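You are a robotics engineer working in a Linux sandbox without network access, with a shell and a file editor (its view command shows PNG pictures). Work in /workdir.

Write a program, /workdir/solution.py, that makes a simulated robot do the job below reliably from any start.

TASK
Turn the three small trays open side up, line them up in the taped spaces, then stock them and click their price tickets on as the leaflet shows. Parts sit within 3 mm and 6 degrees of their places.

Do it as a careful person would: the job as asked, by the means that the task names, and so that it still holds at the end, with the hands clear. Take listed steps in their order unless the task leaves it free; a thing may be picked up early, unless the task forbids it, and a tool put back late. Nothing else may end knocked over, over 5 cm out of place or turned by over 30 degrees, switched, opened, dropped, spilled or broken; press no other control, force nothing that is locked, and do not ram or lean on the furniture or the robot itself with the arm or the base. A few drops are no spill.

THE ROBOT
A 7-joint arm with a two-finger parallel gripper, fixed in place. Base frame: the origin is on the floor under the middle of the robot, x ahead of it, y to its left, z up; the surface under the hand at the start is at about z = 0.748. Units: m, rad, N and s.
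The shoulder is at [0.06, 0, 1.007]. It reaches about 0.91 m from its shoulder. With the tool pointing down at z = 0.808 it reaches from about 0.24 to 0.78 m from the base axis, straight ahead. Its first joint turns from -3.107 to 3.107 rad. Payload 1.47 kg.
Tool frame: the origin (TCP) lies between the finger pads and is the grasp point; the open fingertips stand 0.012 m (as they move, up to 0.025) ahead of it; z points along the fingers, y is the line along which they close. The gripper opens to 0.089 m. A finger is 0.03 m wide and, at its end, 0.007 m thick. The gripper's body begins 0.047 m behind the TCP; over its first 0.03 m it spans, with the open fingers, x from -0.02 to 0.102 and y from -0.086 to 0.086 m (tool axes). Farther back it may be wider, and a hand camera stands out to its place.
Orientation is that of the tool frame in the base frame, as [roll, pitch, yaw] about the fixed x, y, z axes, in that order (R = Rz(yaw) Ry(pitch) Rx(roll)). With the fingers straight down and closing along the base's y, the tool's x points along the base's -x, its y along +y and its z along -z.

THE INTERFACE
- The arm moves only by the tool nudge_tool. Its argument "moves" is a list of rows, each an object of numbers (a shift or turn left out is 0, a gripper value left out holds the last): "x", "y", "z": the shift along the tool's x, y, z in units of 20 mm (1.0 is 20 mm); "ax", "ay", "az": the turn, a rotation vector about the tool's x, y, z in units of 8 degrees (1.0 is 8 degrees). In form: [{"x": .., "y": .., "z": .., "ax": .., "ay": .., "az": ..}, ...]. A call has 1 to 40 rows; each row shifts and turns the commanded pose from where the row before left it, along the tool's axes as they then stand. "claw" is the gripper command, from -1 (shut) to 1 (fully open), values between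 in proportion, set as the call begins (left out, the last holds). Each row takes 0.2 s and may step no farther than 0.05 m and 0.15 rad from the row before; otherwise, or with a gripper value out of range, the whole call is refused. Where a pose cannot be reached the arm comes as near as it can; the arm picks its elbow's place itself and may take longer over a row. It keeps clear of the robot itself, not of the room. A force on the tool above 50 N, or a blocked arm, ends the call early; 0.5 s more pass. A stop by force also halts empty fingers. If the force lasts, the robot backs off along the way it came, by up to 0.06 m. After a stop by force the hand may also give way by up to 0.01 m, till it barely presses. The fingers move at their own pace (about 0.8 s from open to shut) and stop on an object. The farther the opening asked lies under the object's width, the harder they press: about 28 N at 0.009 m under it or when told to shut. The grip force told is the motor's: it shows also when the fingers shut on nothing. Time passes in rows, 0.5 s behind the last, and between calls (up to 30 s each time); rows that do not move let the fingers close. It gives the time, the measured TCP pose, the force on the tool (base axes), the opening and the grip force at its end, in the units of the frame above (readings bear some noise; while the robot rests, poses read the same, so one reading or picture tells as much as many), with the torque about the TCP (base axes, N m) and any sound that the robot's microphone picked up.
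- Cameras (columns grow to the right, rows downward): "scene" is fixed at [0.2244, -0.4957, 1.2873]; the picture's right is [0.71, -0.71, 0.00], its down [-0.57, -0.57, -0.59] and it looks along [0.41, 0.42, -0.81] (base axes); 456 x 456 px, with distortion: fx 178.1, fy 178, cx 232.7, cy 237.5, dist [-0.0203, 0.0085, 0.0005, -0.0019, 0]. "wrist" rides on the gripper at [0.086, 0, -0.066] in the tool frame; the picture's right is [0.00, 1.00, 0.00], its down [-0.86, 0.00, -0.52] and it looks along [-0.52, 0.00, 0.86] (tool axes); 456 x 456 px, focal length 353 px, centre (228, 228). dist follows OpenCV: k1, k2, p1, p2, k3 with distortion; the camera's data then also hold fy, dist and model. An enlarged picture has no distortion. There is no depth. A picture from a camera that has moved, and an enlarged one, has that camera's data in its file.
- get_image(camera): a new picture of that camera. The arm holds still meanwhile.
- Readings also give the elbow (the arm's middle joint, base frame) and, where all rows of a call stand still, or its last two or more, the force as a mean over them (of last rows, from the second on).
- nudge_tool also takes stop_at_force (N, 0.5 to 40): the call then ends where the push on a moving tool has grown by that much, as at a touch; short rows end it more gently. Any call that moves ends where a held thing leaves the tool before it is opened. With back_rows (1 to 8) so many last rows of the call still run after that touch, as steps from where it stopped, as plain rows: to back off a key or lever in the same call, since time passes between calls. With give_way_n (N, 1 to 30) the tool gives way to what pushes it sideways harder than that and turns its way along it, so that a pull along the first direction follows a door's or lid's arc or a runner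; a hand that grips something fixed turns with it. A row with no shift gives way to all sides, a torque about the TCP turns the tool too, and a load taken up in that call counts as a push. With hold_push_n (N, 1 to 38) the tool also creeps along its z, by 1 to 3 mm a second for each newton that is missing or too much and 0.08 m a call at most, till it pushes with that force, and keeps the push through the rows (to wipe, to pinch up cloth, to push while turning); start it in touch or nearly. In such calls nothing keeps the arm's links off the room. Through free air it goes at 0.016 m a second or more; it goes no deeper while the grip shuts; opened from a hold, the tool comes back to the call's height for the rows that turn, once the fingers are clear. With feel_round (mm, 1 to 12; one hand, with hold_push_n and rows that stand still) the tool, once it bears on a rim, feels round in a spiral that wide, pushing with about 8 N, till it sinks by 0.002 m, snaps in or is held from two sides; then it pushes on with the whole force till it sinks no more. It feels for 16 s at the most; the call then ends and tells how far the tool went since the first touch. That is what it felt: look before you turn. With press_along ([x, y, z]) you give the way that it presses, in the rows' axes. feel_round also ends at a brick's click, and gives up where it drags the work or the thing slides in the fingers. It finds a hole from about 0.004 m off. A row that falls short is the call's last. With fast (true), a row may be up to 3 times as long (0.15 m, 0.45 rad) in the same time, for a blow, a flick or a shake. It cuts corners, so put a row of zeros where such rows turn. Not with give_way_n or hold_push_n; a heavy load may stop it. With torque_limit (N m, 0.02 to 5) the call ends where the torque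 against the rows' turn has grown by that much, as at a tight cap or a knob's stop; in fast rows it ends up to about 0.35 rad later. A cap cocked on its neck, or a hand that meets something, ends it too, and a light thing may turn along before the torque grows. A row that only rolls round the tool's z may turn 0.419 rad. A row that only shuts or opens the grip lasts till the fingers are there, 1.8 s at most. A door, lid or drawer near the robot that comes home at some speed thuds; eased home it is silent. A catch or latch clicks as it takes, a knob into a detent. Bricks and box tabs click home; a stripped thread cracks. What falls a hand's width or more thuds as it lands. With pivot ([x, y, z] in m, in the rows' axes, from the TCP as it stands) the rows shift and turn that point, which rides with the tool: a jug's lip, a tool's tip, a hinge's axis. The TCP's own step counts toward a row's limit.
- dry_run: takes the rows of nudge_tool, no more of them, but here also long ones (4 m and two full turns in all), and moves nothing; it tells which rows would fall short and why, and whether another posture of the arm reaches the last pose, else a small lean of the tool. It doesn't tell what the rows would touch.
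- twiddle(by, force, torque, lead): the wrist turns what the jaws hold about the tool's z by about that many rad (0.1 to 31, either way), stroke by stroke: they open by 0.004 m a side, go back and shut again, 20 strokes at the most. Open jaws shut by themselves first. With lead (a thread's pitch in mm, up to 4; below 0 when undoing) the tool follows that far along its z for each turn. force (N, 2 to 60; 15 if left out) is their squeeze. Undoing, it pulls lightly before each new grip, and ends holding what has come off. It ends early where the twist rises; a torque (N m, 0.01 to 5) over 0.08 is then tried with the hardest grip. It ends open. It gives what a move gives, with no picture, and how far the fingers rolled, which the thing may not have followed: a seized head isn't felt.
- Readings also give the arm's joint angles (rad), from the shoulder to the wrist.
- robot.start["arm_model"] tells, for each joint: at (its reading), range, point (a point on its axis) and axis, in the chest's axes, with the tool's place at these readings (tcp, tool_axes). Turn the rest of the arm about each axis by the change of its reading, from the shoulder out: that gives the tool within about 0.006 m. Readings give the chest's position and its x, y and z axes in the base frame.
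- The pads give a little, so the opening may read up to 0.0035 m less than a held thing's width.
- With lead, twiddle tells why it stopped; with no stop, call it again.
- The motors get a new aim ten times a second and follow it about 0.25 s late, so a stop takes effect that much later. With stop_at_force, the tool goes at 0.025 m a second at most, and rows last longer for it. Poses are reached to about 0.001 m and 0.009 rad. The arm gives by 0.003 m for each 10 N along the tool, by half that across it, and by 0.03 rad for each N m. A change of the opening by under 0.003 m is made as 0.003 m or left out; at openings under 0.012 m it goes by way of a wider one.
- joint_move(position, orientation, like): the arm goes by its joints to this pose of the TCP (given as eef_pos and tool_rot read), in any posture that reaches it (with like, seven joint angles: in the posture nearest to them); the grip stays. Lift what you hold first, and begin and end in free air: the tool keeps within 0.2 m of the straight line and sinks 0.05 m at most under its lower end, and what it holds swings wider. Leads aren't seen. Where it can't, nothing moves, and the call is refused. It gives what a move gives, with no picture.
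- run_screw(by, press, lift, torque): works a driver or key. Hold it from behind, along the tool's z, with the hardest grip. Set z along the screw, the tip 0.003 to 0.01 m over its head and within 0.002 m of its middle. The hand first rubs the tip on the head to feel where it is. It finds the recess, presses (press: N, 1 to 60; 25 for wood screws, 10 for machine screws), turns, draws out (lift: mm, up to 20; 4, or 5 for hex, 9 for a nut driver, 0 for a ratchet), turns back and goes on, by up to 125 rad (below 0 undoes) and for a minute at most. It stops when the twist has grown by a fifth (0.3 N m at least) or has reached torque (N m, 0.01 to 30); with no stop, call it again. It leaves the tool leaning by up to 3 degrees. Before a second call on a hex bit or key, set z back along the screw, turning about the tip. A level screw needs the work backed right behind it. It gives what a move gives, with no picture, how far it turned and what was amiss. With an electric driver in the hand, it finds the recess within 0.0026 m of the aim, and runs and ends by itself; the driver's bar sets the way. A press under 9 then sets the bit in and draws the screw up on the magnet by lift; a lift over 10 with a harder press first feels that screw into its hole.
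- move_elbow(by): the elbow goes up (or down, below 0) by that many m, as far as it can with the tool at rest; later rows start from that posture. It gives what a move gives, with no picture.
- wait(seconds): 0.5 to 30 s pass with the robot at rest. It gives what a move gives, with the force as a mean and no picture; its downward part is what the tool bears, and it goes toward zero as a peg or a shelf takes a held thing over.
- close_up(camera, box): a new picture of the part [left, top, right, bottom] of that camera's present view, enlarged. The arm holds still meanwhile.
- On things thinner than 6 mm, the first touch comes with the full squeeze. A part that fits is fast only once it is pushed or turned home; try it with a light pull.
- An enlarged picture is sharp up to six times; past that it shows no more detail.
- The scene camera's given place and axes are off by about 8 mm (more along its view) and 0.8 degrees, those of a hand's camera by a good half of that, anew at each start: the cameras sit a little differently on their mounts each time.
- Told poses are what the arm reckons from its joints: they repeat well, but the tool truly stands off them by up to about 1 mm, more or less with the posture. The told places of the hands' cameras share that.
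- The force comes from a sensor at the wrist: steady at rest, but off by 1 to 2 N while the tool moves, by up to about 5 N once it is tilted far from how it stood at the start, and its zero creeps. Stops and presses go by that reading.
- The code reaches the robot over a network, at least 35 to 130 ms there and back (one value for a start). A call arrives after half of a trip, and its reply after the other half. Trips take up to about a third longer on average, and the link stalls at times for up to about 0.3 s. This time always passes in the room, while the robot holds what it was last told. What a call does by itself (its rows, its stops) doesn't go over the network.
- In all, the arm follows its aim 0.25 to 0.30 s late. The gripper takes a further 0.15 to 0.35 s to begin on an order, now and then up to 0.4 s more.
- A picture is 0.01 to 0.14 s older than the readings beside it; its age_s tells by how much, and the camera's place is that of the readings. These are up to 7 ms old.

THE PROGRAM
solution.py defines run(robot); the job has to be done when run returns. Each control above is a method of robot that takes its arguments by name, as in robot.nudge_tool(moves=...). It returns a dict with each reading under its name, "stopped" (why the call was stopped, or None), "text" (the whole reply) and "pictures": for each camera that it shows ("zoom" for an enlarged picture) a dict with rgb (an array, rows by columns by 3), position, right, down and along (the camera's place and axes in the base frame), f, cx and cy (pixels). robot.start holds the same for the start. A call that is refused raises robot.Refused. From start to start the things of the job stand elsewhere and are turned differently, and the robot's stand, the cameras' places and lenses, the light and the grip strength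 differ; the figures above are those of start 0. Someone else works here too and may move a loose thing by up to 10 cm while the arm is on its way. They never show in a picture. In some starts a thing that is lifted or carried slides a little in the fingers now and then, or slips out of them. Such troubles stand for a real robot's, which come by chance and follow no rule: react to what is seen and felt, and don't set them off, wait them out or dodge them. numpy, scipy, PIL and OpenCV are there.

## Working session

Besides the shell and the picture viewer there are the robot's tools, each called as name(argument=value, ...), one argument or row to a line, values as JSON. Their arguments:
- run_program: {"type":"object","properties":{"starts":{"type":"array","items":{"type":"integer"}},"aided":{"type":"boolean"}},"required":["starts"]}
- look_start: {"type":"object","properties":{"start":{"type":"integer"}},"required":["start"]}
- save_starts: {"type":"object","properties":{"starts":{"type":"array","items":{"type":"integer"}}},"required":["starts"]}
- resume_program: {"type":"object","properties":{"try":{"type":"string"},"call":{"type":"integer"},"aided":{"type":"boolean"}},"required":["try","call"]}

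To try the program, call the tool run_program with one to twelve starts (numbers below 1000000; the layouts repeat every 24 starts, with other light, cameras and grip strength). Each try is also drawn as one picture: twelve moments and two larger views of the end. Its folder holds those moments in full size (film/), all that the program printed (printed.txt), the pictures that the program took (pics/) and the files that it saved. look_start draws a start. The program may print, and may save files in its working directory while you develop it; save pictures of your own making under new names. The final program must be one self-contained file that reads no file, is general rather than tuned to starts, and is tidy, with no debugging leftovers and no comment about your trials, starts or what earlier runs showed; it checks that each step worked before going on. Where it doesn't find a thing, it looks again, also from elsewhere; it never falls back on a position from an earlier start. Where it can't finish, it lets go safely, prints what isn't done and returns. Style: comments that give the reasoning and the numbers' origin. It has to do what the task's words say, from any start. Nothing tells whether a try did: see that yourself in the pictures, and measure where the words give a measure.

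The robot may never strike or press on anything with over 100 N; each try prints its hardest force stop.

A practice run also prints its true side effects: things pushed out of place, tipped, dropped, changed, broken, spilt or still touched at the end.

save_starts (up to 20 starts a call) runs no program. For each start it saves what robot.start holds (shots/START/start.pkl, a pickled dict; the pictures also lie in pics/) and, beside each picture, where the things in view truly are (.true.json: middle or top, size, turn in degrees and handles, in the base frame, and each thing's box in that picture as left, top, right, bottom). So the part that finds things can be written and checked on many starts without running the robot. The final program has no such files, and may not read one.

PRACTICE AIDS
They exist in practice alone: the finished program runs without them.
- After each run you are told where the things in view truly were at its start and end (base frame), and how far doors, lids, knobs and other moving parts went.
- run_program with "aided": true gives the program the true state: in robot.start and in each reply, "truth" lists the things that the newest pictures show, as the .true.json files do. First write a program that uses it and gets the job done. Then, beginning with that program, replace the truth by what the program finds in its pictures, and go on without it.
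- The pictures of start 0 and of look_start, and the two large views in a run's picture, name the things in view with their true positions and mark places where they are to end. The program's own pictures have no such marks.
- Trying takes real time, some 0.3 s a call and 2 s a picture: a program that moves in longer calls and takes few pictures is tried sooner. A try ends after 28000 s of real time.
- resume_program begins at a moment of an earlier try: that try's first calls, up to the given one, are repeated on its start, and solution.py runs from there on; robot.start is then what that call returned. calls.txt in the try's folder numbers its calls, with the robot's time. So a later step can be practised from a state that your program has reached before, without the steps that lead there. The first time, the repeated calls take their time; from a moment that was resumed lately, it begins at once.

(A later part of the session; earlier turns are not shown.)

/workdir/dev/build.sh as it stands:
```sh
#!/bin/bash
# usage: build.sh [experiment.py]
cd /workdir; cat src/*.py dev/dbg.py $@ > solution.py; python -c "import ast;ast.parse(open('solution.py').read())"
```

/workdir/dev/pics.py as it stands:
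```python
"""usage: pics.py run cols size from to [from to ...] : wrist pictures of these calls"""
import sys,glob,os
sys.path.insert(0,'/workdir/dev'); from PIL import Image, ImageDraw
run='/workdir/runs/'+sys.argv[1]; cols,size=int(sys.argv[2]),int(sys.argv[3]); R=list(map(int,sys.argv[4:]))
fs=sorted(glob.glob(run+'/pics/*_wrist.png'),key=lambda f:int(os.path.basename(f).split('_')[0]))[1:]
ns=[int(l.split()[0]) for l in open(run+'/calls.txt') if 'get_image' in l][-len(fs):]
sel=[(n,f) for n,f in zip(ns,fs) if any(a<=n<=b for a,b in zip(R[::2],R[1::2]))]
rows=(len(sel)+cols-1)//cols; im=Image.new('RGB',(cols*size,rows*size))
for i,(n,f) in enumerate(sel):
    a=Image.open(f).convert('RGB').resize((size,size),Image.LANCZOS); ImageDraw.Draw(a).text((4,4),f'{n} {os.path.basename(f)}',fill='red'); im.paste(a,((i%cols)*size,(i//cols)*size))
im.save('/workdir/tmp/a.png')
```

```bash
cd /workdir; python dev/pics.py 068_start62 4 330 722 750; cp tmp/a.png tmp/b1.png; python dev/pics.py 068_start23 4 330 56 76; cp tmp/a.png tmp/b2.png; python -c "
import cv2,numpy as np
cv2.imwrite('tmp/a.png',np.vstack([cv2.imread('tmp/b1.png'),cv2.imread('tmp/b2.png')]))"; sed -n '56,76p' runs/068_start23/calls.txt | awk '{printf "%s:%s:%s  ",$1,$2,substr($4,1,5)}'; echo;  sed -n '585,612p;775,800p' runs/068_start66/calls.txt | awk '{printf "%s:%s:%s  ",$1,$2,substr($4,1,5)}'
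```

```text
56:79.1:get_i  57:81.4:joint  58:82.5:wait  59:82.6:get_i  60:84.3:joint  61:85.3:nudge  62:87.0:nudge  63:88.0:nudge  64:88.8:nudge  65:89.6:nudge  66:90.5:nudge  67:91.5:wait  68:94.6:nudge  69:96.8:joint  70:98.9:joint  71:100.0:wait  72:100.1:get_i  73:102.4:joint  74:103.5:wait  75:103.6:get_i  76:105.5:joint  
585:812.3:nudge  586:814.5:nudge  587:815.5:joint  588:816.4:joint  589:817.3:joint  590:818.3:joint  591:819.2:joint  592:820.2:joint  593:821.9:joint  594:822.8:joint  595:823.8:joint  596:824.9:joint  597:825.8:joint  598:826.9:joint  599:828.0:joint  600:829.0:joint  601:830.8:joint  602:831.8:joint  603:832.7:nudge  604:835.5:nudge  605:837.2:nudge  606:838.2:wait  607:839.0:nudge  608:840.1:nudge  609:841.1:nudge  610:843.9:nudge  611:845.8:nudge  612:847.3:joint  775:1047.7:wait  776:1047.8:get_i  777:1049.5:joint  778:1051.2:joint  779:1052.3:wait  780:1052.3:get_i  781:1054.3:joint  782:1056.0:joint  783:1057.1:wait  784:1057.1:get_i  785:1060.4:joint  786:1062.5:joint  787:1063.5:nudge  788:1064.6:wait  789:1064.6:get_i  790:1065.5:nudge  791:1069.5:nudge  792:1070.6:nudge  793:1072.0:nudge  794:1073.6:nudge  795:1074.8:joint  796:1075.9:wait  797:1078.7:nudge  798:1080.1:nudge  799:1081.9:joint  800:1082.9:wait  
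```

View /workdir/tmp/a.png

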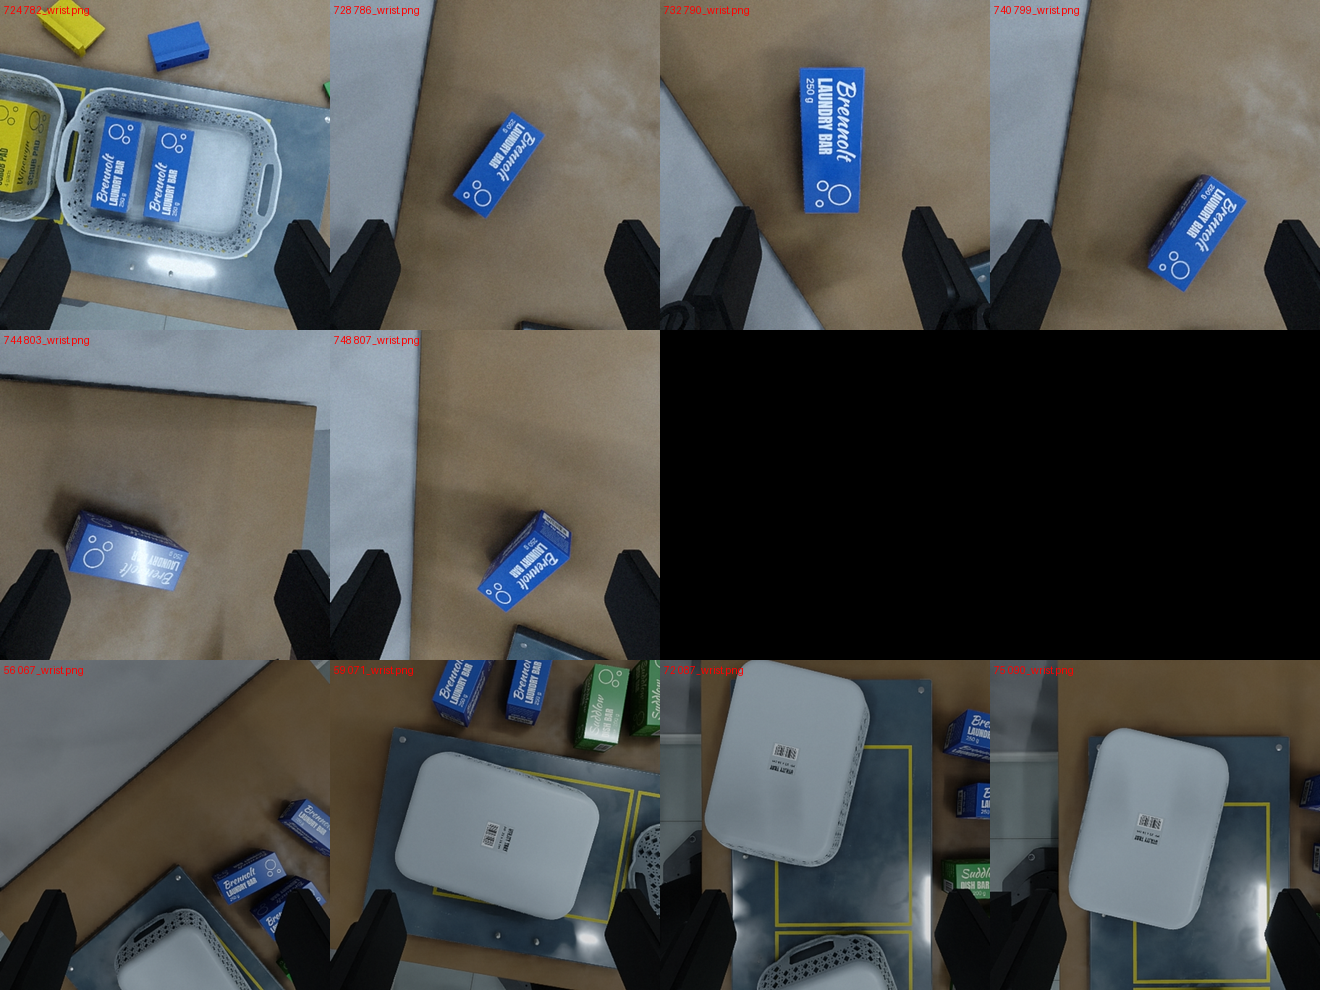

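```bash
cd /workdir; python dev/final.py tmp/final.py; dev/build.sh
```

```text
2558 lines; over 100: 0 max 100
long get_bearings 47
```

run_program(
  starts=[44,45,46,47,67,72,73,74,75,76,77,78],
)

```text
start 44: the program ran to its end; ended at 1477 s after 1061 calls; force stops 0; side effects: none; picture: runs/070_start44/film.png
truly, at the start (base frame, m): 
truly, at the end (base frame, m): small basket tray middle [0.4, 0.233, 0.786], turned -90.0 degrees; small basket tray middle [0.4, -0.004, 0.786], turned -90.0 degrees; small basket tray middle [0.4, -0.242, 0.786], turned -90.0 degrees; scrub pad pack middle [0.4, -0.004, 0.786], turned 0.0 degrees; scrub pad pack middle [0.4, 0.054, 0.786], turned 0.0 degrees; scrub pad pack middle [0.4, -0.062, 0.786], turned 0.0 degrees; laundry bar pack middle [0.4, -0.184, 0.782], turned 0.0 degrees; laundry bar pack middle [0.401, -0.3, 0.782], turned 0.0 degrees; laundry bar pack middle [0.4, -0.241, 0.782], turned 0.0 degrees; price ticket middle [0.275, -0.005, 0.781], turned -90.0 degrees; price ticket middle [0.275, -0.243, 0.781], turned -90.0 degrees
All done.

start 45: the program ran to its end; ended at 1807 s after 1366 calls; force stops 0; side effects: none; picture: runs/070_start45/film.png
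truly, at the start (base frame, m): 
truly, at the end (base frame, m): small basket tray middle [0.401, 0.083, 0.786], turned -90.0 degrees; small basket tray middle [0.4, -0.155, 0.786], turned -90.0 degrees; small basket tray middle [0.401, -0.392, 0.786], turned -90.0 degrees; dish bar pack middle [0.401, 0.084, 0.779], turned 0.0 degrees; scrub pad pack middle [0.401, -0.212, 0.786], turned 0.0 degrees; laundry bar pack middle [0.4, -0.45, 0.782], turned 0.0 degrees; laundry bar pack middle [0.401, -0.334, 0.782], turned 0.0 degrees; laundry bar pack middle [0.402, -0.392, 0.782], turned 0.0 degrees; price ticket middle [0.275, -0.155, 0.781], turned -90.0 degrees; price ticket middle [0.275, -0.393, 0.781], turned -90.0 degrees
Trying to stock the blue cartons: the blue carton met something.
Trying to stock the blue cartons: stopped in row 4: the held thing left the tool; the commanded pose is now the measured one.
While backing off: stopped in row 1: the held thing left the tool; the commanded pose is now the measured one.
All done.

start 46: the program ran to its end; ended at 1482 s after 1070 calls; force stops 0; side effects: none; picture: runs/070_start46/film.png
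truly, at the start (base frame, m): 
truly, at the end (base frame, m): small basket tray middle [0.4, 0.134, 0.786], turned -90.0 degrees; small basket tray middle [0.4, -0.105, 0.786], turned -90.0 degrees; small basket tray middle [0.4, -0.343, 0.786], turned -90.0 degrees; scrub pad pack middle [0.4, -0.106, 0.786], turned 0.0 degrees; scrub pad pack middle [0.4, -0.164, 0.786], turned 0.0 degrees; scrub pad pack middle [0.401, -0.047, 0.786], turned 0.0 degrees; laundry bar pack middle [0.399, -0.401, 0.782], turned 0.0 degrees; laundry bar pack middle [0.401, -0.344, 0.782], turned 0.0 degrees; laundry bar pack middle [0.401, -0.285, 0.782], turned 0.0 degrees; price ticket middle [0.275, -0.105, 0.781], turned -90.0 degrees; price ticket middle [0.275, -0.343, 0.781], turned -90.0 degrees
All done.

start 47: the program ran to its end; ended at 1540 s after 1116 calls; force stops 0; side effects: none; picture: runs/070_start47/film.png
truly, at the start (base frame, m): 
truly, at the end (base frame, m): small basket tray middle [0.45, 0.234, 0.786], turned -90.0 degrees; small basket tray middle [0.451, -0.005, 0.786], turned -90.0 degrees; small basket tray middle [0.451, -0.243, 0.786], turned -90.0 degrees; dish bar pack middle [0.45, 0.176, 0.779], turned 0.0 degrees; scrub pad pack middle [0.451, -0.004, 0.786], turned 0.0 degrees; scrub pad pack middle [0.451, 0.054, 0.786], turned 0.0 degrees; scrub pad pack middle [0.451, -0.062, 0.786], turned 0.0 degrees; laundry bar pack middle [0.45, -0.3, 0.782], turned 0.0 degrees; laundry bar pack middle [0.451, -0.184, 0.782], turned 0.0 degrees; laundry bar pack middle [0.45, -0.243, 0.782], turned 0.0 degrees; price ticket middle [0.325, 0.233, 0.781], turned -90.0 degrees; price ticket middle [0.325, -0.005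, 0.781], turned -90.0 degrees; price ticket middle [0.325, -0.243, 0.781], turned -90.0 degrees
All done.

start 67: the program ran to its end; ended at 3375 s after 2504 calls; force stops 0; side effects: none; picture: runs/070_start67/film.png
truly, at the start (base frame, m): 
truly, at the end (base frame, m): small basket tray middle [0.451, 0.133, 0.786], turned -90.0 degrees; small basket tray middle [0.451, -0.104, 0.786], turned -90.0 degrees; small basket tray middle [0.451, -0.343, 0.786], turned -90.0 degrees; scrub pad pack middle [0.45, -0.163, 0.786], turned 0.0 degrees; laundry bar pack middle [0.45, -0.285, 0.782], turned 0.0 degrees; laundry bar pack middle [0.451, -0.343, 0.782], turned 0.0 degrees; laundry bar pack middle [0.45, -0.401, 0.782], turned 0.0 degrees; price ticket middle [0.325, 0.133, 0.781], turned -90.0 degrees; price ticket middle [0.325, -0.105, 0.781], turned -90.0 degrees; price ticket middle [0.325, -0.343, 0.781], turned -90.0 degrees
Trying to click the yellow ticket on: the yellow ticket has slid in the fingers.
Trying to click the yellow ticket on: stopped in row 5: the held thing left the tool; the commanded pose is now the measured one.
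Trying to click the yellow ticket on: the yellow ticket isn't to be found.
Trying to click the yellow ticket on: the yellow ticket isn't to be found.
Trying to click the yellow ticket on: the held thing left the tool; the commanded pose is now the measured one.
Trying to click the yellow ticket on: the yellow ticket isn't to be found.
Trying to click the yellow ticket on: the yellow ticket isn't to be found.
All done.

start 72: the program ran to its end; ended at 1545 s after 1167 calls; force stops 0; side effects: none; picture: runs/070_start72/film.png
truly, at the start (base frame, m): 
truly, at the end (base frame, m): small basket tray middle [0.401, 0.133, 0.786], turned -90.0 degrees; small basket tray middle [0.401, -0.104, 0.786], turned -90.0 degrees; small basket tray middle [0.401, -0.343, 0.786], turned -90.0 degrees; dish bar pack middle [0.401, 0.133, 0.779], turned 0.0 degrees; dish bar pack middle [0.401, 0.191, 0.779], turned 0.0 degrees; dish bar pack middle [0.4, 0.076, 0.779], turned 0.0 degrees; scrub pad pack middle [0.401, -0.104, 0.786], turned 0.0 degrees; scrub pad pack middle [0.401, -0.046, 0.786], turned 0.0 degrees; scrub pad pack middle [0.402, -0.162, 0.786], turned 0.0 degrees; laundry bar pack middle [0.4, -0.401, 0.782], turned 0.0 degrees; laundry bar pack middle [0.401, -0.285, 0.782], turned 0.0 degrees; laundry bar pack middle [0.4, -0.344, 0.782], turned 0.0 degrees; price ticket middle [0.275, 0.133, 0.781], turned -90.0 degrees; price ticket middle [0.275, -0.105, 0.781], turned -90.0 degrees; price ticket middle [0.275, -0.343, 0.781], turned -90.0 degrees
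Trying to stock the green cartons: the green carton met something.
Trying to click the yellow ticket on: stopped in row 5: the held thing left the tool; the commanded pose is now the measured one.
All done.

start 73: the program ran to its end; ended at 1581 s after 1182 calls; force stops 0; side effects: none; picture: runs/070_start73/film.png
truly, at the start (base frame, m): 
truly, at the end (base frame, m): small basket tray middle [0.4, 0.233, 0.786], turned -90.0 degrees; small basket tray middle [0.401, -0.005, 0.786], turned -90.0 degrees; small basket tray middle [0.401, -0.243, 0.786], turned -90.0 degrees; dish bar pack middle [0.4, 0.175, 0.779], turned 0.0 degrees; dish bar pack middle [0.401, 0.233, 0.779], turned 0.0 degrees; dish bar pack middle [0.4, 0.29, 0.779], turned 0.0 degrees; scrub pad pack middle [0.4, -0.005, 0.786], turned 0.0 degrees; scrub pad pack middle [0.4, 0.053, 0.786], turned 0.0 degrees; scrub pad pack middle [0.401, -0.064, 0.786], turned 0.0 degrees; laundry bar pack middle [0.402, -0.301, 0.782], turned 0.0 degrees; laundry bar pack middle [0.4, -0.185, 0.782], turned 0.0 degrees; laundry bar pack middle [0.401, -0.243, 0.782], turned 0.0 degrees; price ticket middle [0.275, -0.005, 0.781], turned -90.0 degrees; price ticket middle [0.275, -0.243, 0.781], turned -90.0 degrees
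Trying to click the blue ticket on: the blue ticket has slipped.
All done.

start 74: the program ran to its end; ended at 1598 s after 1131 calls; force stops 0; side effects: none; picture: runs/070_start74/film.png
truly, at the start (base frame, m): 
truly, at the end (base frame, m): small basket tray middle [0.4, 0.232, 0.786], turned -90.0 degrees; small basket tray middle [0.4, -0.005, 0.786], turned -90.0 degrees; small basket tray middle [0.4, -0.244, 0.786], turned -90.0 degrees; dish bar pack middle [0.4, 0.175, 0.779], turned 0.0 degrees; dish bar pack middle [0.4, 0.233, 0.779], turned 0.0 degrees; dish bar pack middle [0.4, 0.29, 0.779], turned 0.0 degrees; scrub pad pack middle [0.399, -0.005, 0.786], turned 0.0 degrees; scrub pad pack middle [0.4, 0.053, 0.786], turned 0.0 degrees; scrub pad pack middle [0.4, -0.063, 0.786], turned 0.0 degrees; laundry bar pack middle [0.401, -0.302, 0.782], turned 0.0 degrees; laundry bar pack middle [0.4, -0.186, 0.782], turned 0.0 degrees; laundry bar pack middle [0.4, -0.243, 0.782], turned 0.0 degrees; price ticket middle [0.275, -0.243, 0.781], turned -90.0 degrees
All done.

start 75: the program ran to its end; ended at 1550 s after 1083 calls; force stops 0; side effects: none; picture: runs/070_start75/film.png
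truly, at the start (base frame, m): 
truly, at the end (base frame, m): small basket tray middle [0.45, 0.183, 0.786], turned -90.0 degrees; small basket tray middle [0.45, -0.055, 0.786], turned -90.0 degrees; small basket tray middle [0.45, -0.293, 0.786], turned -90.0 degrees; dish bar pack middle [0.45, 0.184, 0.779], turned 0.0 degrees; dish bar pack middle [0.45, 0.242, 0.779], turned 0.0 degrees; dish bar pack middle [0.451, 0.126, 0.779], turned 0.0 degrees; scrub pad pack middle [0.45, -0.055, 0.786], turned 0.0 degrees; scrub pad pack middle [0.45, 0.003, 0.786], turned 0.0 degrees; scrub pad pack middle [0.45, -0.113, 0.786], turned 0.0 degrees; laundry bar pack middle [0.45, -0.351, 0.782], turned 0.0 degrees; laundry bar pack middle [0.45, -0.235, 0.782], turned 0.0 degrees; laundry bar pack middle [0.45, -0.293, 0.782], turned 0.0 degrees; price ticket middle [0.325, 0.183, 0.781], turned -90.0 degrees; price ticket middle [0.325, -0.055, 0.781], turned -90.0 degrees; price ticket middle [0.325, -0.293, 0.781], turned -90.0 degrees
All done.

start 76: the program ran to its end; ended at 1665 s after 1195 calls; force stops 0; side effects: none; picture: runs/070_start76/film.png
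truly, at the start (base frame, m): 
truly, at the end (base frame, m): small basket tray middle [0.4, 0.331, 0.786], turned -90.0 degrees; small basket tray middle [0.4, 0.095, 0.786], turned -90.0 degrees; small basket tray middle [0.401, -0.143, 0.786], turned -90.0 degrees; dish bar pack middle [0.4, 0.389, 0.779], turned 0.0 degrees; dish bar pack middle [0.399, 0.332, 0.779], turned 0.0 degrees; dish bar pack middle [0.4, 0.274, 0.779], turned 0.0 degrees; scrub pad pack middle [0.401, 0.035, 0.786], turned 0.0 degrees; scrub pad pack middle [0.4, 0.094, 0.786], turned 0.0 degrees; scrub pad pack middle [0.401, 0.152, 0.786], turned 0.0 degrees; laundry bar pack middle [0.401, -0.201, 0.782], turned 0.0 degrees; laundry bar pack middle [0.401, -0.086, 0.782], turned 0.0 degrees; laundry bar pack middle [0.401, -0.143, 0.782], turned 0.0 degrees; price ticket middle [0.275, 0.333, 0.781], turned -90.0 degrees; price ticket middle [0.275, 0.095, 0.781], turned -90.0 degrees; price ticket middle [0.275, -0.143, 0.781], turned -90.0 degrees
Trying to stock the yellow cartons: the held thing left the tool; the commanded pose is now the measured one.
All done.

start 77: the program ran to its end; ended at 1714 s after 1206 calls; force stops 0; side effects: none; picture: runs/070_start77/film.png
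truly, at the start (base frame, m): 
truly, at the end (base frame, m): small basket tray middle [0.4, 0.083, 0.786], turned -90.0 degrees; small basket tray middle [0.4, -0.156, 0.786], turned -90.0 degrees; small basket tray middle [0.399, -0.393, 0.786], turned -90.0 degrees; dish bar pack middle [0.4, 0.083, 0.779], turned 0.0 degrees; dish bar pack middle [0.399, 0.026, 0.779], turned 0.0 degrees; dish bar pack middle [0.401, 0.141, 0.779], turned 0.0 degrees; scrub pad pack middle [0.399, -0.155, 0.786], turned 0.0 degrees; scrub pad pack middle [0.4, -0.097, 0.786], turned 0.0 degrees; scrub pad pack middle [0.4, -0.213, 0.786], turned 0.0 degrees; laundry bar pack middle [0.4, -0.45, 0.782], turned 0.0 degrees; laundry bar pack middle [0.4, -0.335, 0.782], turned 0.0 degrees; laundry bar pack middle [0.4, -0.393, 0.782], turned 1.0 degrees; price ticket middle [0.275, 0.083, 0.781], turned -90.0 degrees; price ticket middle [0.275, -0.155, 0.781], turned -90.0 degrees; price ticket middle [0.275, -0.393, 0.781], turned -90.0 degrees
Trying to stock the green cartons: stopped in row 5: the held thing left the tool; the commanded pose is now the measured one.
While backing off: stopped in row 1: the held thing left the tool; the commanded pose is now the measured one.
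Trying to stock the blue cartons: the held thing left the tool; the commanded pose is now the measured one.
All done.

start 78: the program ran to its end; ended at 1607 s after 1145 calls; force stops 0; side effects: none; picture: runs/070_start78/film.png
truly, at the start (base frame, m): 
truly, at the end (base frame, m): small basket tray middle [0.402, 0.233, 0.786], turned -89.0 degrees; small basket tray middle [0.525, -0.212, 0.785], turned -130.0 degrees; small basket tray middle [0.372, -0.379, 0.786], turned -116.0 degrees; dish bar pack middle [0.402, 0.233, 0.779], turned 1.0 degrees; dish bar pack middle [0.401, 0.291, 0.779], turned 1.0 degrees; dish bar pack middle [0.404, 0.175, 0.779], turned 1.0 degrees; scrub pad pack middle [0.51, -0.242, 0.788], turned -42.0 degrees; scrub pad pack middle [0.556, -0.202, 0.781], turned -42.0 degrees; scrub pad pack middle [0.475, -0.266, 0.793], turned -42.0 degrees; laundry bar pack middle [0.397, -0.326, 0.782], turned -26.0 degrees; laundry bar pack middle [0.372, -0.378, 0.782], turned -26.0 degrees; laundry bar pack middle [0.346, -0.431, 0.782], turned -26.0 degrees; price ticket middle [0.584, -0.188, 0.774], turned -42.0 degrees; price ticket middle [0.635, -0.461, 0.747], turned -25.0 degrees; price ticket middle [0.625, -0.322, 0.747], turned 94.0 degrees; leaflet middle [0.785, 0.024, 0.873], turned -93.0 degrees
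Trying to click the green ticket on: the green ticket met something.
Trying to click the green ticket on: the tray of the yellow space isn't to be seen.
Trying to click the green ticket on: the fingers met something at the green ticket.
Trying to click the green ticket on: the fingers met something at the green ticket.
Trying to click the green ticket on: the fingers met something at the green ticket.
Trying to click the green ticket on: the fingers met something at the green ticket.
Trying to click the green ticket on: the fingers met something at the green ticket.
Trying to click the green ticket on: the fingers met something at the yellow carton.
Trying to click the green ticket on: the fingers missed the yellow carton.
Trying to click the green ticket on: the fingers missed the yellow carton.
Not done: click the green ticket on; click the yellow ticket on; click the blue ticket on; check the green cartons and their tray; check the yellow cartons and their tray; check the blue cartons and their tray.
```

```bash
cd /workdir; ls runs | tail -15; ls runs/070_start78 | head -50; cat runs/070_start78/log.txt | cut -c1-220 | tail -80
```

```text
068_start65
068_start66
069_start65
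070_start44
070_start45
070_start46
070_start47
070_start67
070_start72
070_start73
070_start74
070_start75
070_start76
070_start77
070_start78
calls.txt
e0782.pkl
e0812.pkl
e0892.pkl
e0929.pkl
e0961.pkl
e1106.pkl
e1133.pkl
film
film.png
log.txt
n0043.jpg
n0043.pkl
n0046.jpg
n0046.pkl
n0049.jpg
n0049.pkl
n0052.jpg
n0052.pkl
n0055.jpg
n0055.pkl
n0058.jpg
n0058.pkl
n0062.jpg
n0062.pkl
n0074.jpg
n0074.pkl
n0078.jpg
n0078.pkl
n0090.jpg
n0090.pkl
n0093.jpg
n0093.pkl
n0105.jpg
n0105.pkl
n0108.jpg
n0108.pkl
n0130.jpg
n0130.pkl
n0133.jpg
n0133.pkl
n0152.jpg
n0152.pkl
n0155.jpg
n0155.pkl
n0175.jpg
n0175.pkl
n0178.jpg
n0178.pkl
n0192.jpg
[723 t1014 cpu52] seen green up [ 2.4 -0.2  0. ] 1.05 0.99 1 0.0
[752 t1061 cpu78] PRINT Trying to click the green ticket on: the tray of the yellow space isn't to be seen.
[754 t1076 cpu78] STEP click the green ticket on
[773 t1098 cpu78] examine green None [] [ 166.4 -189.9   20.5]
[782 t1110 cpu83] tumbled [('t', 0.36), ('t', 0.34), ('t', 0.32), ('t', 0.31), ('t', 0.3)] []
[798 t1134 cpu84] REFUSED [-0.  -0.4  0.4  2.2  0.5  1.2  0.3] [-0.3 -0.7  0.9  2.2  0.5  1.3  1.3]
[800 t1136 cpu84] REFUSED [-0.2 -0.6  0.8  2.2  0.4  1.2  1.4] [-0.6 -1.1  1.3  2.2  0.4  1.4  2.4]
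[803 t1141 cpu84] examine green None [] [  0. 238.  40.]
[812 t1154 cpu86] tumbled [('t', 0.27), ('t', 0.24), ('t', 0.23), ('t', 0.22), ('t', 0.22)] []
[879 t1238 cpu90] REFUSED [ 0.2 -0.4  0.6  2.3 -0.1  1.1  1.4] [-0.2 -0.6  1.3  2.4 -0.2  1.1  2.5]
[882 t1242 cpu90] examine green None [] [  0. 238.  40.]
[892 t1255 cpu92] tumbled [('t', 0.22), ('t', 0.21), ('t', 0.19), ('t', 0.18), ('t', 0.17)] []
[922 t1290 cpu94] examine green ticket [0.47, 0.0, 0.0] [ 161.9 -190.4  -16. ]
[929 t1297 cpu98] tumbled [('t', 0.91), ('t', 0.91), ('t', 0.91), ('t', 0.9), ('t', 0.85)] [0.95, 0.96, 0.96, 0.95, 0.96]
[929 t1297 cpu98] examined green ticket askew 0.96 [ 163.2 -192.    -4.7] z [ 0.1 -0.   1. ] x [ 0.6  0.8 -0.1]
[941 t1315 cpu98] examine blue carton [0.92] [ -54.1 -425.6    0. ]
[941 t1315 cpu98] barcode blue [ 0.   0.  -1.8]
[941 t1315 cpu98] examined blue carton up 0.92 [ -53.6 -425.1    0. ] z [0. 0. 1.] x [ 0.9 -0.4  0. ]
[952 t1328 cpu99] examine yellow carton [0.84] [ 145.  -212.4    0. ]
[961 t1339 cpu101] tumbled [('c', 0.7), ('c', 0.7), ('c', 0.7), ('c', 0.7), ('c', 0.7)] [0.38, 0.39, 0.38, 0.39, 0.37]
[961 t1339 cpu101] barcode yellow [ 0.  -0.2 -1.9]
[961 t1339 cpu101] examined yellow carton up 0.79 [ 141.7 -208.8    0. ] z [0. 0. 1.] x [ 0.8 -0.6  0. ]
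[961 t1339 cpu102] MOVE ticket green askew -> up cost 9.16 grip 4.86 tilt 46.22 41.31 open 88.7 88.7 rooms 3.51 0.13 from [ 163.2 -192.    -4.7] to [205.  -0. -16.]
[965 t1346 cpu102] hover 0.99 0.65 0.84 [ 0.1 -0.3] -0.04
[967 t1351 cpu102] met tool [ 582.5 -182.3  809. ] err [0. 0. 0.] F [0.8 0.6 0.4] gap 88.9
[967 t1351 cpu102] PRINT Trying to click the green ticket on: the fingers met something at the green ticket.
[969 t1355 cpu102] STEP click the green ticket on
[982 t1371 cpu102] examine green ticket [0.96] [ 163.2 -192.    -4.7]
[982 t1371 cpu102] examined green ticket askew 0.96 [ 164.6 -193.4   -5.3] z [0.2 0.  1. ] x [ 0.6  0.8 -0.1]
[982 t1371 cpu103] MOVE ticket green askew -> up cost 8.98 grip 5.15 tilt 47.04 41.31 open 88.7 88.7 rooms 3.08 0.15 from [ 164.6 -193.4   -5.3] to [205. -40. -16.]
[987 t1377 cpu103] hover 0.9 1.0 0.99 [-0.9 -0.5] 0.34
[989 t1382 cpu103] met tool [ 585.5 -183.5  809.2] err [0. 0. 0.] F [0.5 0.9 2.7] gap 88.9
[989 t1382 cpu103] PRINT Trying to click the green ticket on: the fingers met something at the green ticket.
[991 t1385 cpu103] STEP click the green ticket on
[1004 t1402 cpu103] examine green ticket [0.95] [ 164.6 -193.4   -5.3]
[1004 t1402 cpu103] examined green ticket askew 0.95 [ 167.2 -193.6   -5.2] z [ 0.1 -0.   1. ] x [ 0.6  0.8 -0.1]
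[1004 t1402 cpu104] MOVE ticket green askew -> up cost 10.29 grip 6.13 tilt 46.26 41.31 open 88.7 88.7 rooms 3.27 0.08 from [ 167.2 -193.6   -5.2] to [170. -80. -16.]
[1009 t1408 cpu104] hover 0.92 1.0 0.98 [-1.  -1.8] 0.87
[1011 t1412 cpu104] met tool [ 586.2 -183.1  807.8] err [0. 0. 0.] F [ 0.8  0.8 -0.1] gap 88.9
[1011 t1412 cpu104] PRINT Trying to click the green ticket on: the fingers met something at the green ticket.
[1013 t1416 cpu104] STEP click the green ticket on
[1023 t1426 cpu104] examine green ticket [0.94] [ 167.2 -193.6   -5.2]
[1023 t1426 cpu104] examined green ticket askew 0.94 [ 170.  -195.3   -5.3] z [ 0.1 -0.   1. ] x [ 0.6  0.8 -0.1]
[1023 t1426 cpu104] MOVE ticket green askew -> up cost 8.61 grip 4.24 tilt 46.75 41.31 open 88.7 88.7 rooms 3.41 0.15 from [ 170.  -195.3   -5.3] to [170. -40. -16.]
[1030 t1437 cpu105] hover 0.98 0.68 0.84 [0.7 0.6] -0.31
[1032 t1441 cpu105] met tool [ 588.9 -187.7  809.6] err [0. 0. 0.] F [0.5 1.  2.8] gap 88.9
[1032 t1441 cpu105] PRINT Trying to click the green ticket on: the fingers met something at the green ticket.
[1034 t1445 cpu105] STEP click the green ticket on
[1052 t1471 cpu105] examine green ticket [0.94] [ 170.  -195.3   -5.3]
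[1052 t1471 cpu105] examined green ticket askew 0.94 [ 170.  -195.1   -5.4] z [ 0.1 -0.   1. ] x [ 0.6  0.8 -0.1]
[1052 t1471 cpu105] MOVE ticket green askew -> up cost 10.51 grip 4.6 tilt 46.61 41.31 open 88.7 88.7 rooms 5.15 0.06 from [ 170.  -195.1   -5.4] to [205.  -0. -16.]
[1059 t1482 cpu105] hover 0.96 0.67 0.84 [0.7 0.2] 0.04
[1061 t1485 cpu105] met tool [ 588. -187.  810.] err [0. 0. 0.] F [0.8 0.8 2.2] gap 88.9
[1061 t1485 cpu106] PRINT Trying to click the green ticket on: the fingers met something at the green ticket.
[1063 t1489 cpu106] STEP click the green ticket on
[1073 t1500 cpu106] examine green ticket [0.96] [ 170.  -195.1   -5.4]
[1073 t1500 cpu106] examined green ticket askew 0.96 [ 169.6 -195.2   -5.1] z [0.1 0.  1. ] x [ 0.6  0.8 -0.1]
[1073 t1500 cpu107] MOVE carton yellow up -> up cost 11.32 grip 7.82 tilt 24.0 24.0 open 64.0 64.0 rooms 2.4 0.16 from [ 141.7 -208.8    0. ] to [205.  40. -16.]
[1078 t1507 cpu107] hover 0.74 1.0 0.77 [-0.4  2.9] -1.48
[1080 t1512 cpu107] met tool [ 519.3 -195.8  840.9] err [0. 0. 0.] F [0.  0.3 0.3] gap 63.6
[1080 t1512 cpu107] PRINT Trying to click the green ticket on: the fingers met something at the yellow carton.
[1082 t1516 cpu107] STEP click the green ticket on
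[1096 t1533 cpu108] examine yellow carton [0.78] [ 141.7 -208.8    0. ]
[1106 t1545 cpu109] tumbled [('c', 0.68), ('c', 0.68), ('c', 0.68), ('c', 0.68), ('c', 0.68)] [0.4, 0.4, 0.4, 0.4, 0.4]
[1106 t1545 cpu109] barcode yellow [ 0.  -0.2 -1.9]
[1106 t1545 cpu109] examined yellow carton up 0.71 [ 147.6 -210.2    0. ] z [0. 0. 1.] x [ 0.8 -0.6  0. ]
[1106 t1545 cpu110] MOVE carton yellow up -> up cost 9.02 grip 6.93 tilt 12.0 12.0 open 64.0 64.0 rooms 1.17 0.21 from [ 147.6 -210.2    0. ] to [205.  -0. -16.]
[1110 t1552 cpu110] hover 0.69 1.0 0.89 [-0.2 -0.2] -0.24
[1113 t1559 cpu110] shut tool [ 567.4 -230.4  834.7] err [ 1.5 -0.3  3.3] F [1.2 0.9 3.8] gap 33.7
[1113 t1559 cpu110] PRINT Trying to click the green ticket on: the fingers missed the yellow carton.
[1115 t1563 cpu111] STEP click the green ticket on
[1127 t1577 cpu111] examine yellow carton [0.43] [ 147.6 -210.2    0. ]
[1133 t1584 cpu113] tumbled [('c', 0.65), ('c', 0.65), ('c', 0.65), ('c', 0.65), ('c', 0.65)] [0.44, 0.4, 0.44, 0.43, 0.44]
[1133 t1584 cpu113] barcode yellow [ 0.  -0.2 -1.5]
[1133 t1584 cpu113] examined yellow carton up 0.68 [ 154.5 -202.     0. ] z [0. 0. 1.] x [ 0.7 -0.7  0. ]
[1133 t1584 cpu114] MOVE carton yellow up -> up cost 9.57 grip 7.93 tilt 12.0 12.0 open 64.0 64.0 rooms 0.79 0.25 from [ 154.5 -202.     0. ] to [205. -40. -16.]
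[1140 t1597 cpu114] hover 0.89 1.0 0.93 [1.7 0.4] 0.42
[1143 t1603 cpu114] shut tool [ 573.  -222.6  830.8] err [0.7 0.7 1.8] F [0.9 1.6 2.8] gap 33.7
[1143 t1603 cpu114] PRINT Trying to click the green ticket on: the fingers missed the yellow carton.
[1145 t1607 cpu114] PRINT Not done: click the green ticket on; click the yellow ticket on; click the blue ticket on; check the green cartons and their tray; check the yellow cartons and their tray; check the blue cartons
```

```bash
cd /workdir; wc -l src/*; cat runs/070_start78/printed.txt | cut -c1-250 | tail -30
```

```text
   265 src/a_head.py
   647 src/b_vision.py
   181 src/c_arm.py
   460 src/d_scene.py
   259 src/e_plan.py
   258 src/f_trays.py
   101 src/g_cartons.py
   180 src/h_tickets.py
   192 src/i_mishaps.py
    45 src/z_run.py
  2588 total
Trying to click the green ticket on: the green ticket met something.
Trying to click the green ticket on: the tray of the yellow space isn't to be seen.
Trying to click the green ticket on: the fingers met something at the green ticket.
Trying to click the green ticket on: the fingers met something at the green ticket.
Trying to click the green ticket on: the fingers met something at the green ticket.
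Trying to click the green ticket on: the fingers met something at the green ticket.
Trying to click the green ticket on: the fingers met something at the green ticket.
Trying to click the green ticket on: the fingers met something at the yellow carton.
Trying to click the green ticket on: the fingers missed the yellow carton.
Trying to click the green ticket on: the fingers missed the yellow carton.
Not done: click the green ticket on; click the yellow ticket on; click the blue ticket on; check the green cartons and their tray; check the yellow cartons and their tray; check the blue cartons and their tray.
```

```bash
cd /workdir; grep -n "" runs/070_start78/log.txt | cut -c1-240 | sed -n '1,400p' | grep -n -E "STEP|PRINT|MOVE|met|ticket" | cut -d: -f2- | head -90 | tail -60
```

```text
123:[439 t632 cpu35] STEP stock the blue cartons
126:[448 t646 cpu35] MOVE carton blue up -> up cost 0.3 grip 0.0 tilt 0.0 0.0 open 64.0 64.0 rooms 0.11 0.19 from [256.3 316.7 -16. ] to [   0.2 -238.     3. ]
136:[497 t708 cpu37] MOVE carton blue up -> up cost 2.74 grip 0.0 tilt 0.0 0.0 open 64.0 43.6 rooms 0.23 2.51 from [201.1 404.2 -16. ] to [  -0.1 -180.1    3. ]
143:[536 t761 cpu39] MOVE carton blue up -> up cost 3.3 grip 0.5 tilt 12.0 12.0 open 64.0 43.6 rooms 0.15 2.66 from [215.8 482.5 -16. ] to [   0.4 -296.     3. ]
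150:[570 t806 cpu39] STEP click the green ticket on
151:[586 t825 cpu40] examine green ticket [0.43, 0.93, 0.66] [ 323.6 -248.2  -16. ]
152:[586 t825 cpu40] examined green ticket lying 0.93 [ 323.6 -247.8  -16. ] z [ 0.6 -0.8 -0.2] x [-0.1  0.2 -1. ]
153:[586 t825 cpu49] MOVE ticket green lying -> lying cost 7.56 grip 2.55 tilt 31.87 31.87 open 33.0 33.0 rooms 2.34 2.18 from [ 323.6 -247.8  -16. ] to [ 170. -200.  -16.]
158:[625 t889 cpu50] examine green ticket [0.37, 0.91, 0.6] [ 169.9 -199.2  -16. ]
159:[625 t889 cpu50] examined green ticket lying 0.91 [ 169.6 -199.1  -16. ] z [ 1.   0.  -0.2] x [-0.2 -0.  -1. ]
160:[625 t889 cpu51] MOVE ticket green lying -> up cost 4.77 grip 0.88 tilt 36.0 58.31 open 88.7 88.7 rooms 2.94 0.25 from [ 169.6 -199.1  -16. ] to [ 170. -200.  -16.]
165:[665 t945 cpu51] examine green ticket [1.0, 0.32, 0.31] [ 169.9 -199.4  -16. ]
166:[665 t945 cpu51] examined green ticket up 1.0 [ 169.9 -199.5  -16. ] z [0. 0. 1.] x [-0.5 -0.9  0. ]
167:[665 t945 cpu51] MOVE ticket green up -> up cost 2.41 grip 0.0 tilt 0.0 0.0 open 28.0 28.0 rooms 1.13 1.28 from [ 169.9 -199.5  -16. ] to [-125.  238.    0.]
172:[713 t1001 cpu52] PRINT Trying to click the green ticket on: the green ticket met something.
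173:[718 t1008 cpu52] STEP click the green ticket on
175:[752 t1061 cpu78] PRINT Trying to click the green ticket on: the tray of the yellow space isn't to be seen.
176:[754 t1076 cpu78] STEP click the green ticket on
186:[922 t1290 cpu94] examine green ticket [0.47, 0.0, 0.0] [ 161.9 -190.4  -16. ]
188:[929 t1297 cpu98] examined green ticket askew 0.96 [ 163.2 -192.    -4.7] z [ 0.1 -0.   1. ] x [ 0.6  0.8 -0.1]
196:[961 t1339 cpu102] MOVE ticket green askew -> up cost 9.16 grip 4.86 tilt 46.22 41.31 open 88.7 88.7 rooms 3.51 0.13 from [ 163.2 -192.    -4.7] to [205.  -0. -16.]
198:[967 t1351 cpu102] met tool [ 582.5 -182.3  809. ] err [0. 0. 0.] F [0.8 0.6 0.4] gap 88.9
199:[967 t1351 cpu102] PRINT Trying to click the green ticket on: the fingers met something at the green ticket.
200:[969 t1355 cpu102] STEP click the green ticket on
201:[982 t1371 cpu102] examine green ticket [0.96] [ 163.2 -192.    -4.7]
202:[982 t1371 cpu102] examined green ticket askew 0.96 [ 164.6 -193.4   -5.3] z [0.2 0.  1. ] x [ 0.6  0.8 -0.1]
203:[982 t1371 cpu103] MOVE ticket green askew -> up cost 8.98 grip 5.15 tilt 47.04 41.31 open 88.7 88.7 rooms 3.08 0.15 from [ 164.6 -193.4   -5.3] to [205. -40. -16.]
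205:[989 t1382 cpu103] met tool [ 585.5 -183.5  809.2] err [0. 0. 0.] F [0.5 0.9 2.7] gap 88.9
206:[989 t1382 cpu103] PRINT Trying to click the green ticket on: the fingers met something at the green ticket.
207:[991 t1385 cpu103] STEP click the green ticket on
208:[1004 t1402 cpu103] examine green ticket [0.95] [ 164.6 -193.4   -5.3]
209:[1004 t1402 cpu103] examined green ticket askew 0.95 [ 167.2 -193.6   -5.2] z [ 0.1 -0.   1. ] x [ 0.6  0.8 -0.1]
210:[1004 t1402 cpu104] MOVE ticket green askew -> up cost 10.29 grip 6.13 tilt 46.26 41.31 open 88.7 88.7 rooms 3.27 0.08 from [ 167.2 -193.6   -5.2] to [170. -80. -16.]
212:[1011 t1412 cpu104] met tool [ 586.2 -183.1  807.8] err [0. 0. 0.] F [ 0.8  0.8 -0.1] gap 88.9
213:[1011 t1412 cpu104] PRINT Trying to click the green ticket on: the fingers met something at the green ticket.
214:[1013 t1416 cpu104] STEP click the green ticket on
215:[1023 t1426 cpu104] examine green ticket [0.94] [ 167.2 -193.6   -5.2]
216:[1023 t1426 cpu104] examined green ticket askew 0.94 [ 170.  -195.3   -5.3] z [ 0.1 -0.   1. ] x [ 0.6  0.8 -0.1]
217:[1023 t1426 cpu104] MOVE ticket green askew -> up cost 8.61 grip 4.24 tilt 46.75 41.31 open 88.7 88.7 rooms 3.41 0.15 from [ 170.  -195.3   -5.3] to [170. -40. -16.]
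219:[1032 t1441 cpu105] met tool [ 588.9 -187.7  809.6] err [0. 0. 0.] F [0.5 1.  2.8] gap 88.9
220:[1032 t1441 cpu105] PRINT Trying to click the green ticket on: the fingers met something at the green ticket.
221:[1034 t1445 cpu105] STEP click the green ticket on
222:[1052 t1471 cpu105] examine green ticket [0.94] [ 170.  -195.3   -5.3]
223:[1052 t1471 cpu105] examined green ticket askew 0.94 [ 170.  -195.1   -5.4] z [ 0.1 -0.   1. ] x [ 0.6  0.8 -0.1]
224:[1052 t1471 cpu105] MOVE ticket green askew -> up cost 10.51 grip 4.6 tilt 46.61 41.31 open 88.7 88.7 rooms 5.15 0.06 from [ 170.  -195.1   -5.4] to [205.  -0. -16.]
226:[1061 t1485 cpu105] met tool [ 588. -187.  810.] err [0. 0. 0.] F [0.8 0.8 2.2] gap 88.9
227:[1061 t1485 cpu106] PRINT Trying to click the green ticket on: the fingers met something at the green ticket.
228:[1063 t1489 cpu106] STEP click the green ticket on
229:[1073 t1500 cpu106] examine green ticket [0.96] [ 170.  -195.1   -5.4]
230:[1073 t1500 cpu106] examined green ticket askew 0.96 [ 169.6 -195.2   -5.1] z [0.1 0.  1. ] x [ 0.6  0.8 -0.1]
231:[1073 t1500 cpu107] MOVE carton yellow up -> up cost 11.32 grip 7.82 tilt 24.0 24.0 open 64.0 64.0 rooms 2.4 0.16 from [ 141.7 -208.8    0. ] to [205.  40. -16.]
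233:[1080 t1512 cpu107] met tool [ 519.3 -195.8  840.9] err [0. 0. 0.] F [0.  0.3 0.3] gap 63.6
234:[1080 t1512 cpu107] PRINT Trying to click the green ticket on: the fingers met something at the yellow carton.
235:[1082 t1516 cpu107] STEP click the green ticket on
240:[1106 t1545 cpu110] MOVE carton yellow up -> up cost 9.02 grip 6.93 tilt 12.0 12.0 open 64.0 64.0 rooms 1.17 0.21 from [ 147.6 -210.2    0. ] to [205.  -0. -16.]
243:[1113 t1559 cpu110] PRINT Trying to click the green ticket on: the fingers missed the yellow carton.
244:[1115 t1563 cpu111] STEP click the green ticket on
249:[1133 t1584 cpu114] MOVE carton yellow up -> up cost 9.57 grip 7.93 tilt 12.0 12.0 open 64.0 64.0 rooms 0.79 0.25 from [ 154.5 -202.     0. ] to [205. -40. -16.]
252:[1143 t1603 cpu114] PRINT Trying to click the green ticket on: the fingers missed the yellow carton.
253:[1145 t1607 cpu114] PRINT Not done: click the green ticket on; click the yellow ticket on; click the blue ticket on; check the green cartons and their tray; check the yellow cartons and their tray; check the blue cartons and their tray.
```

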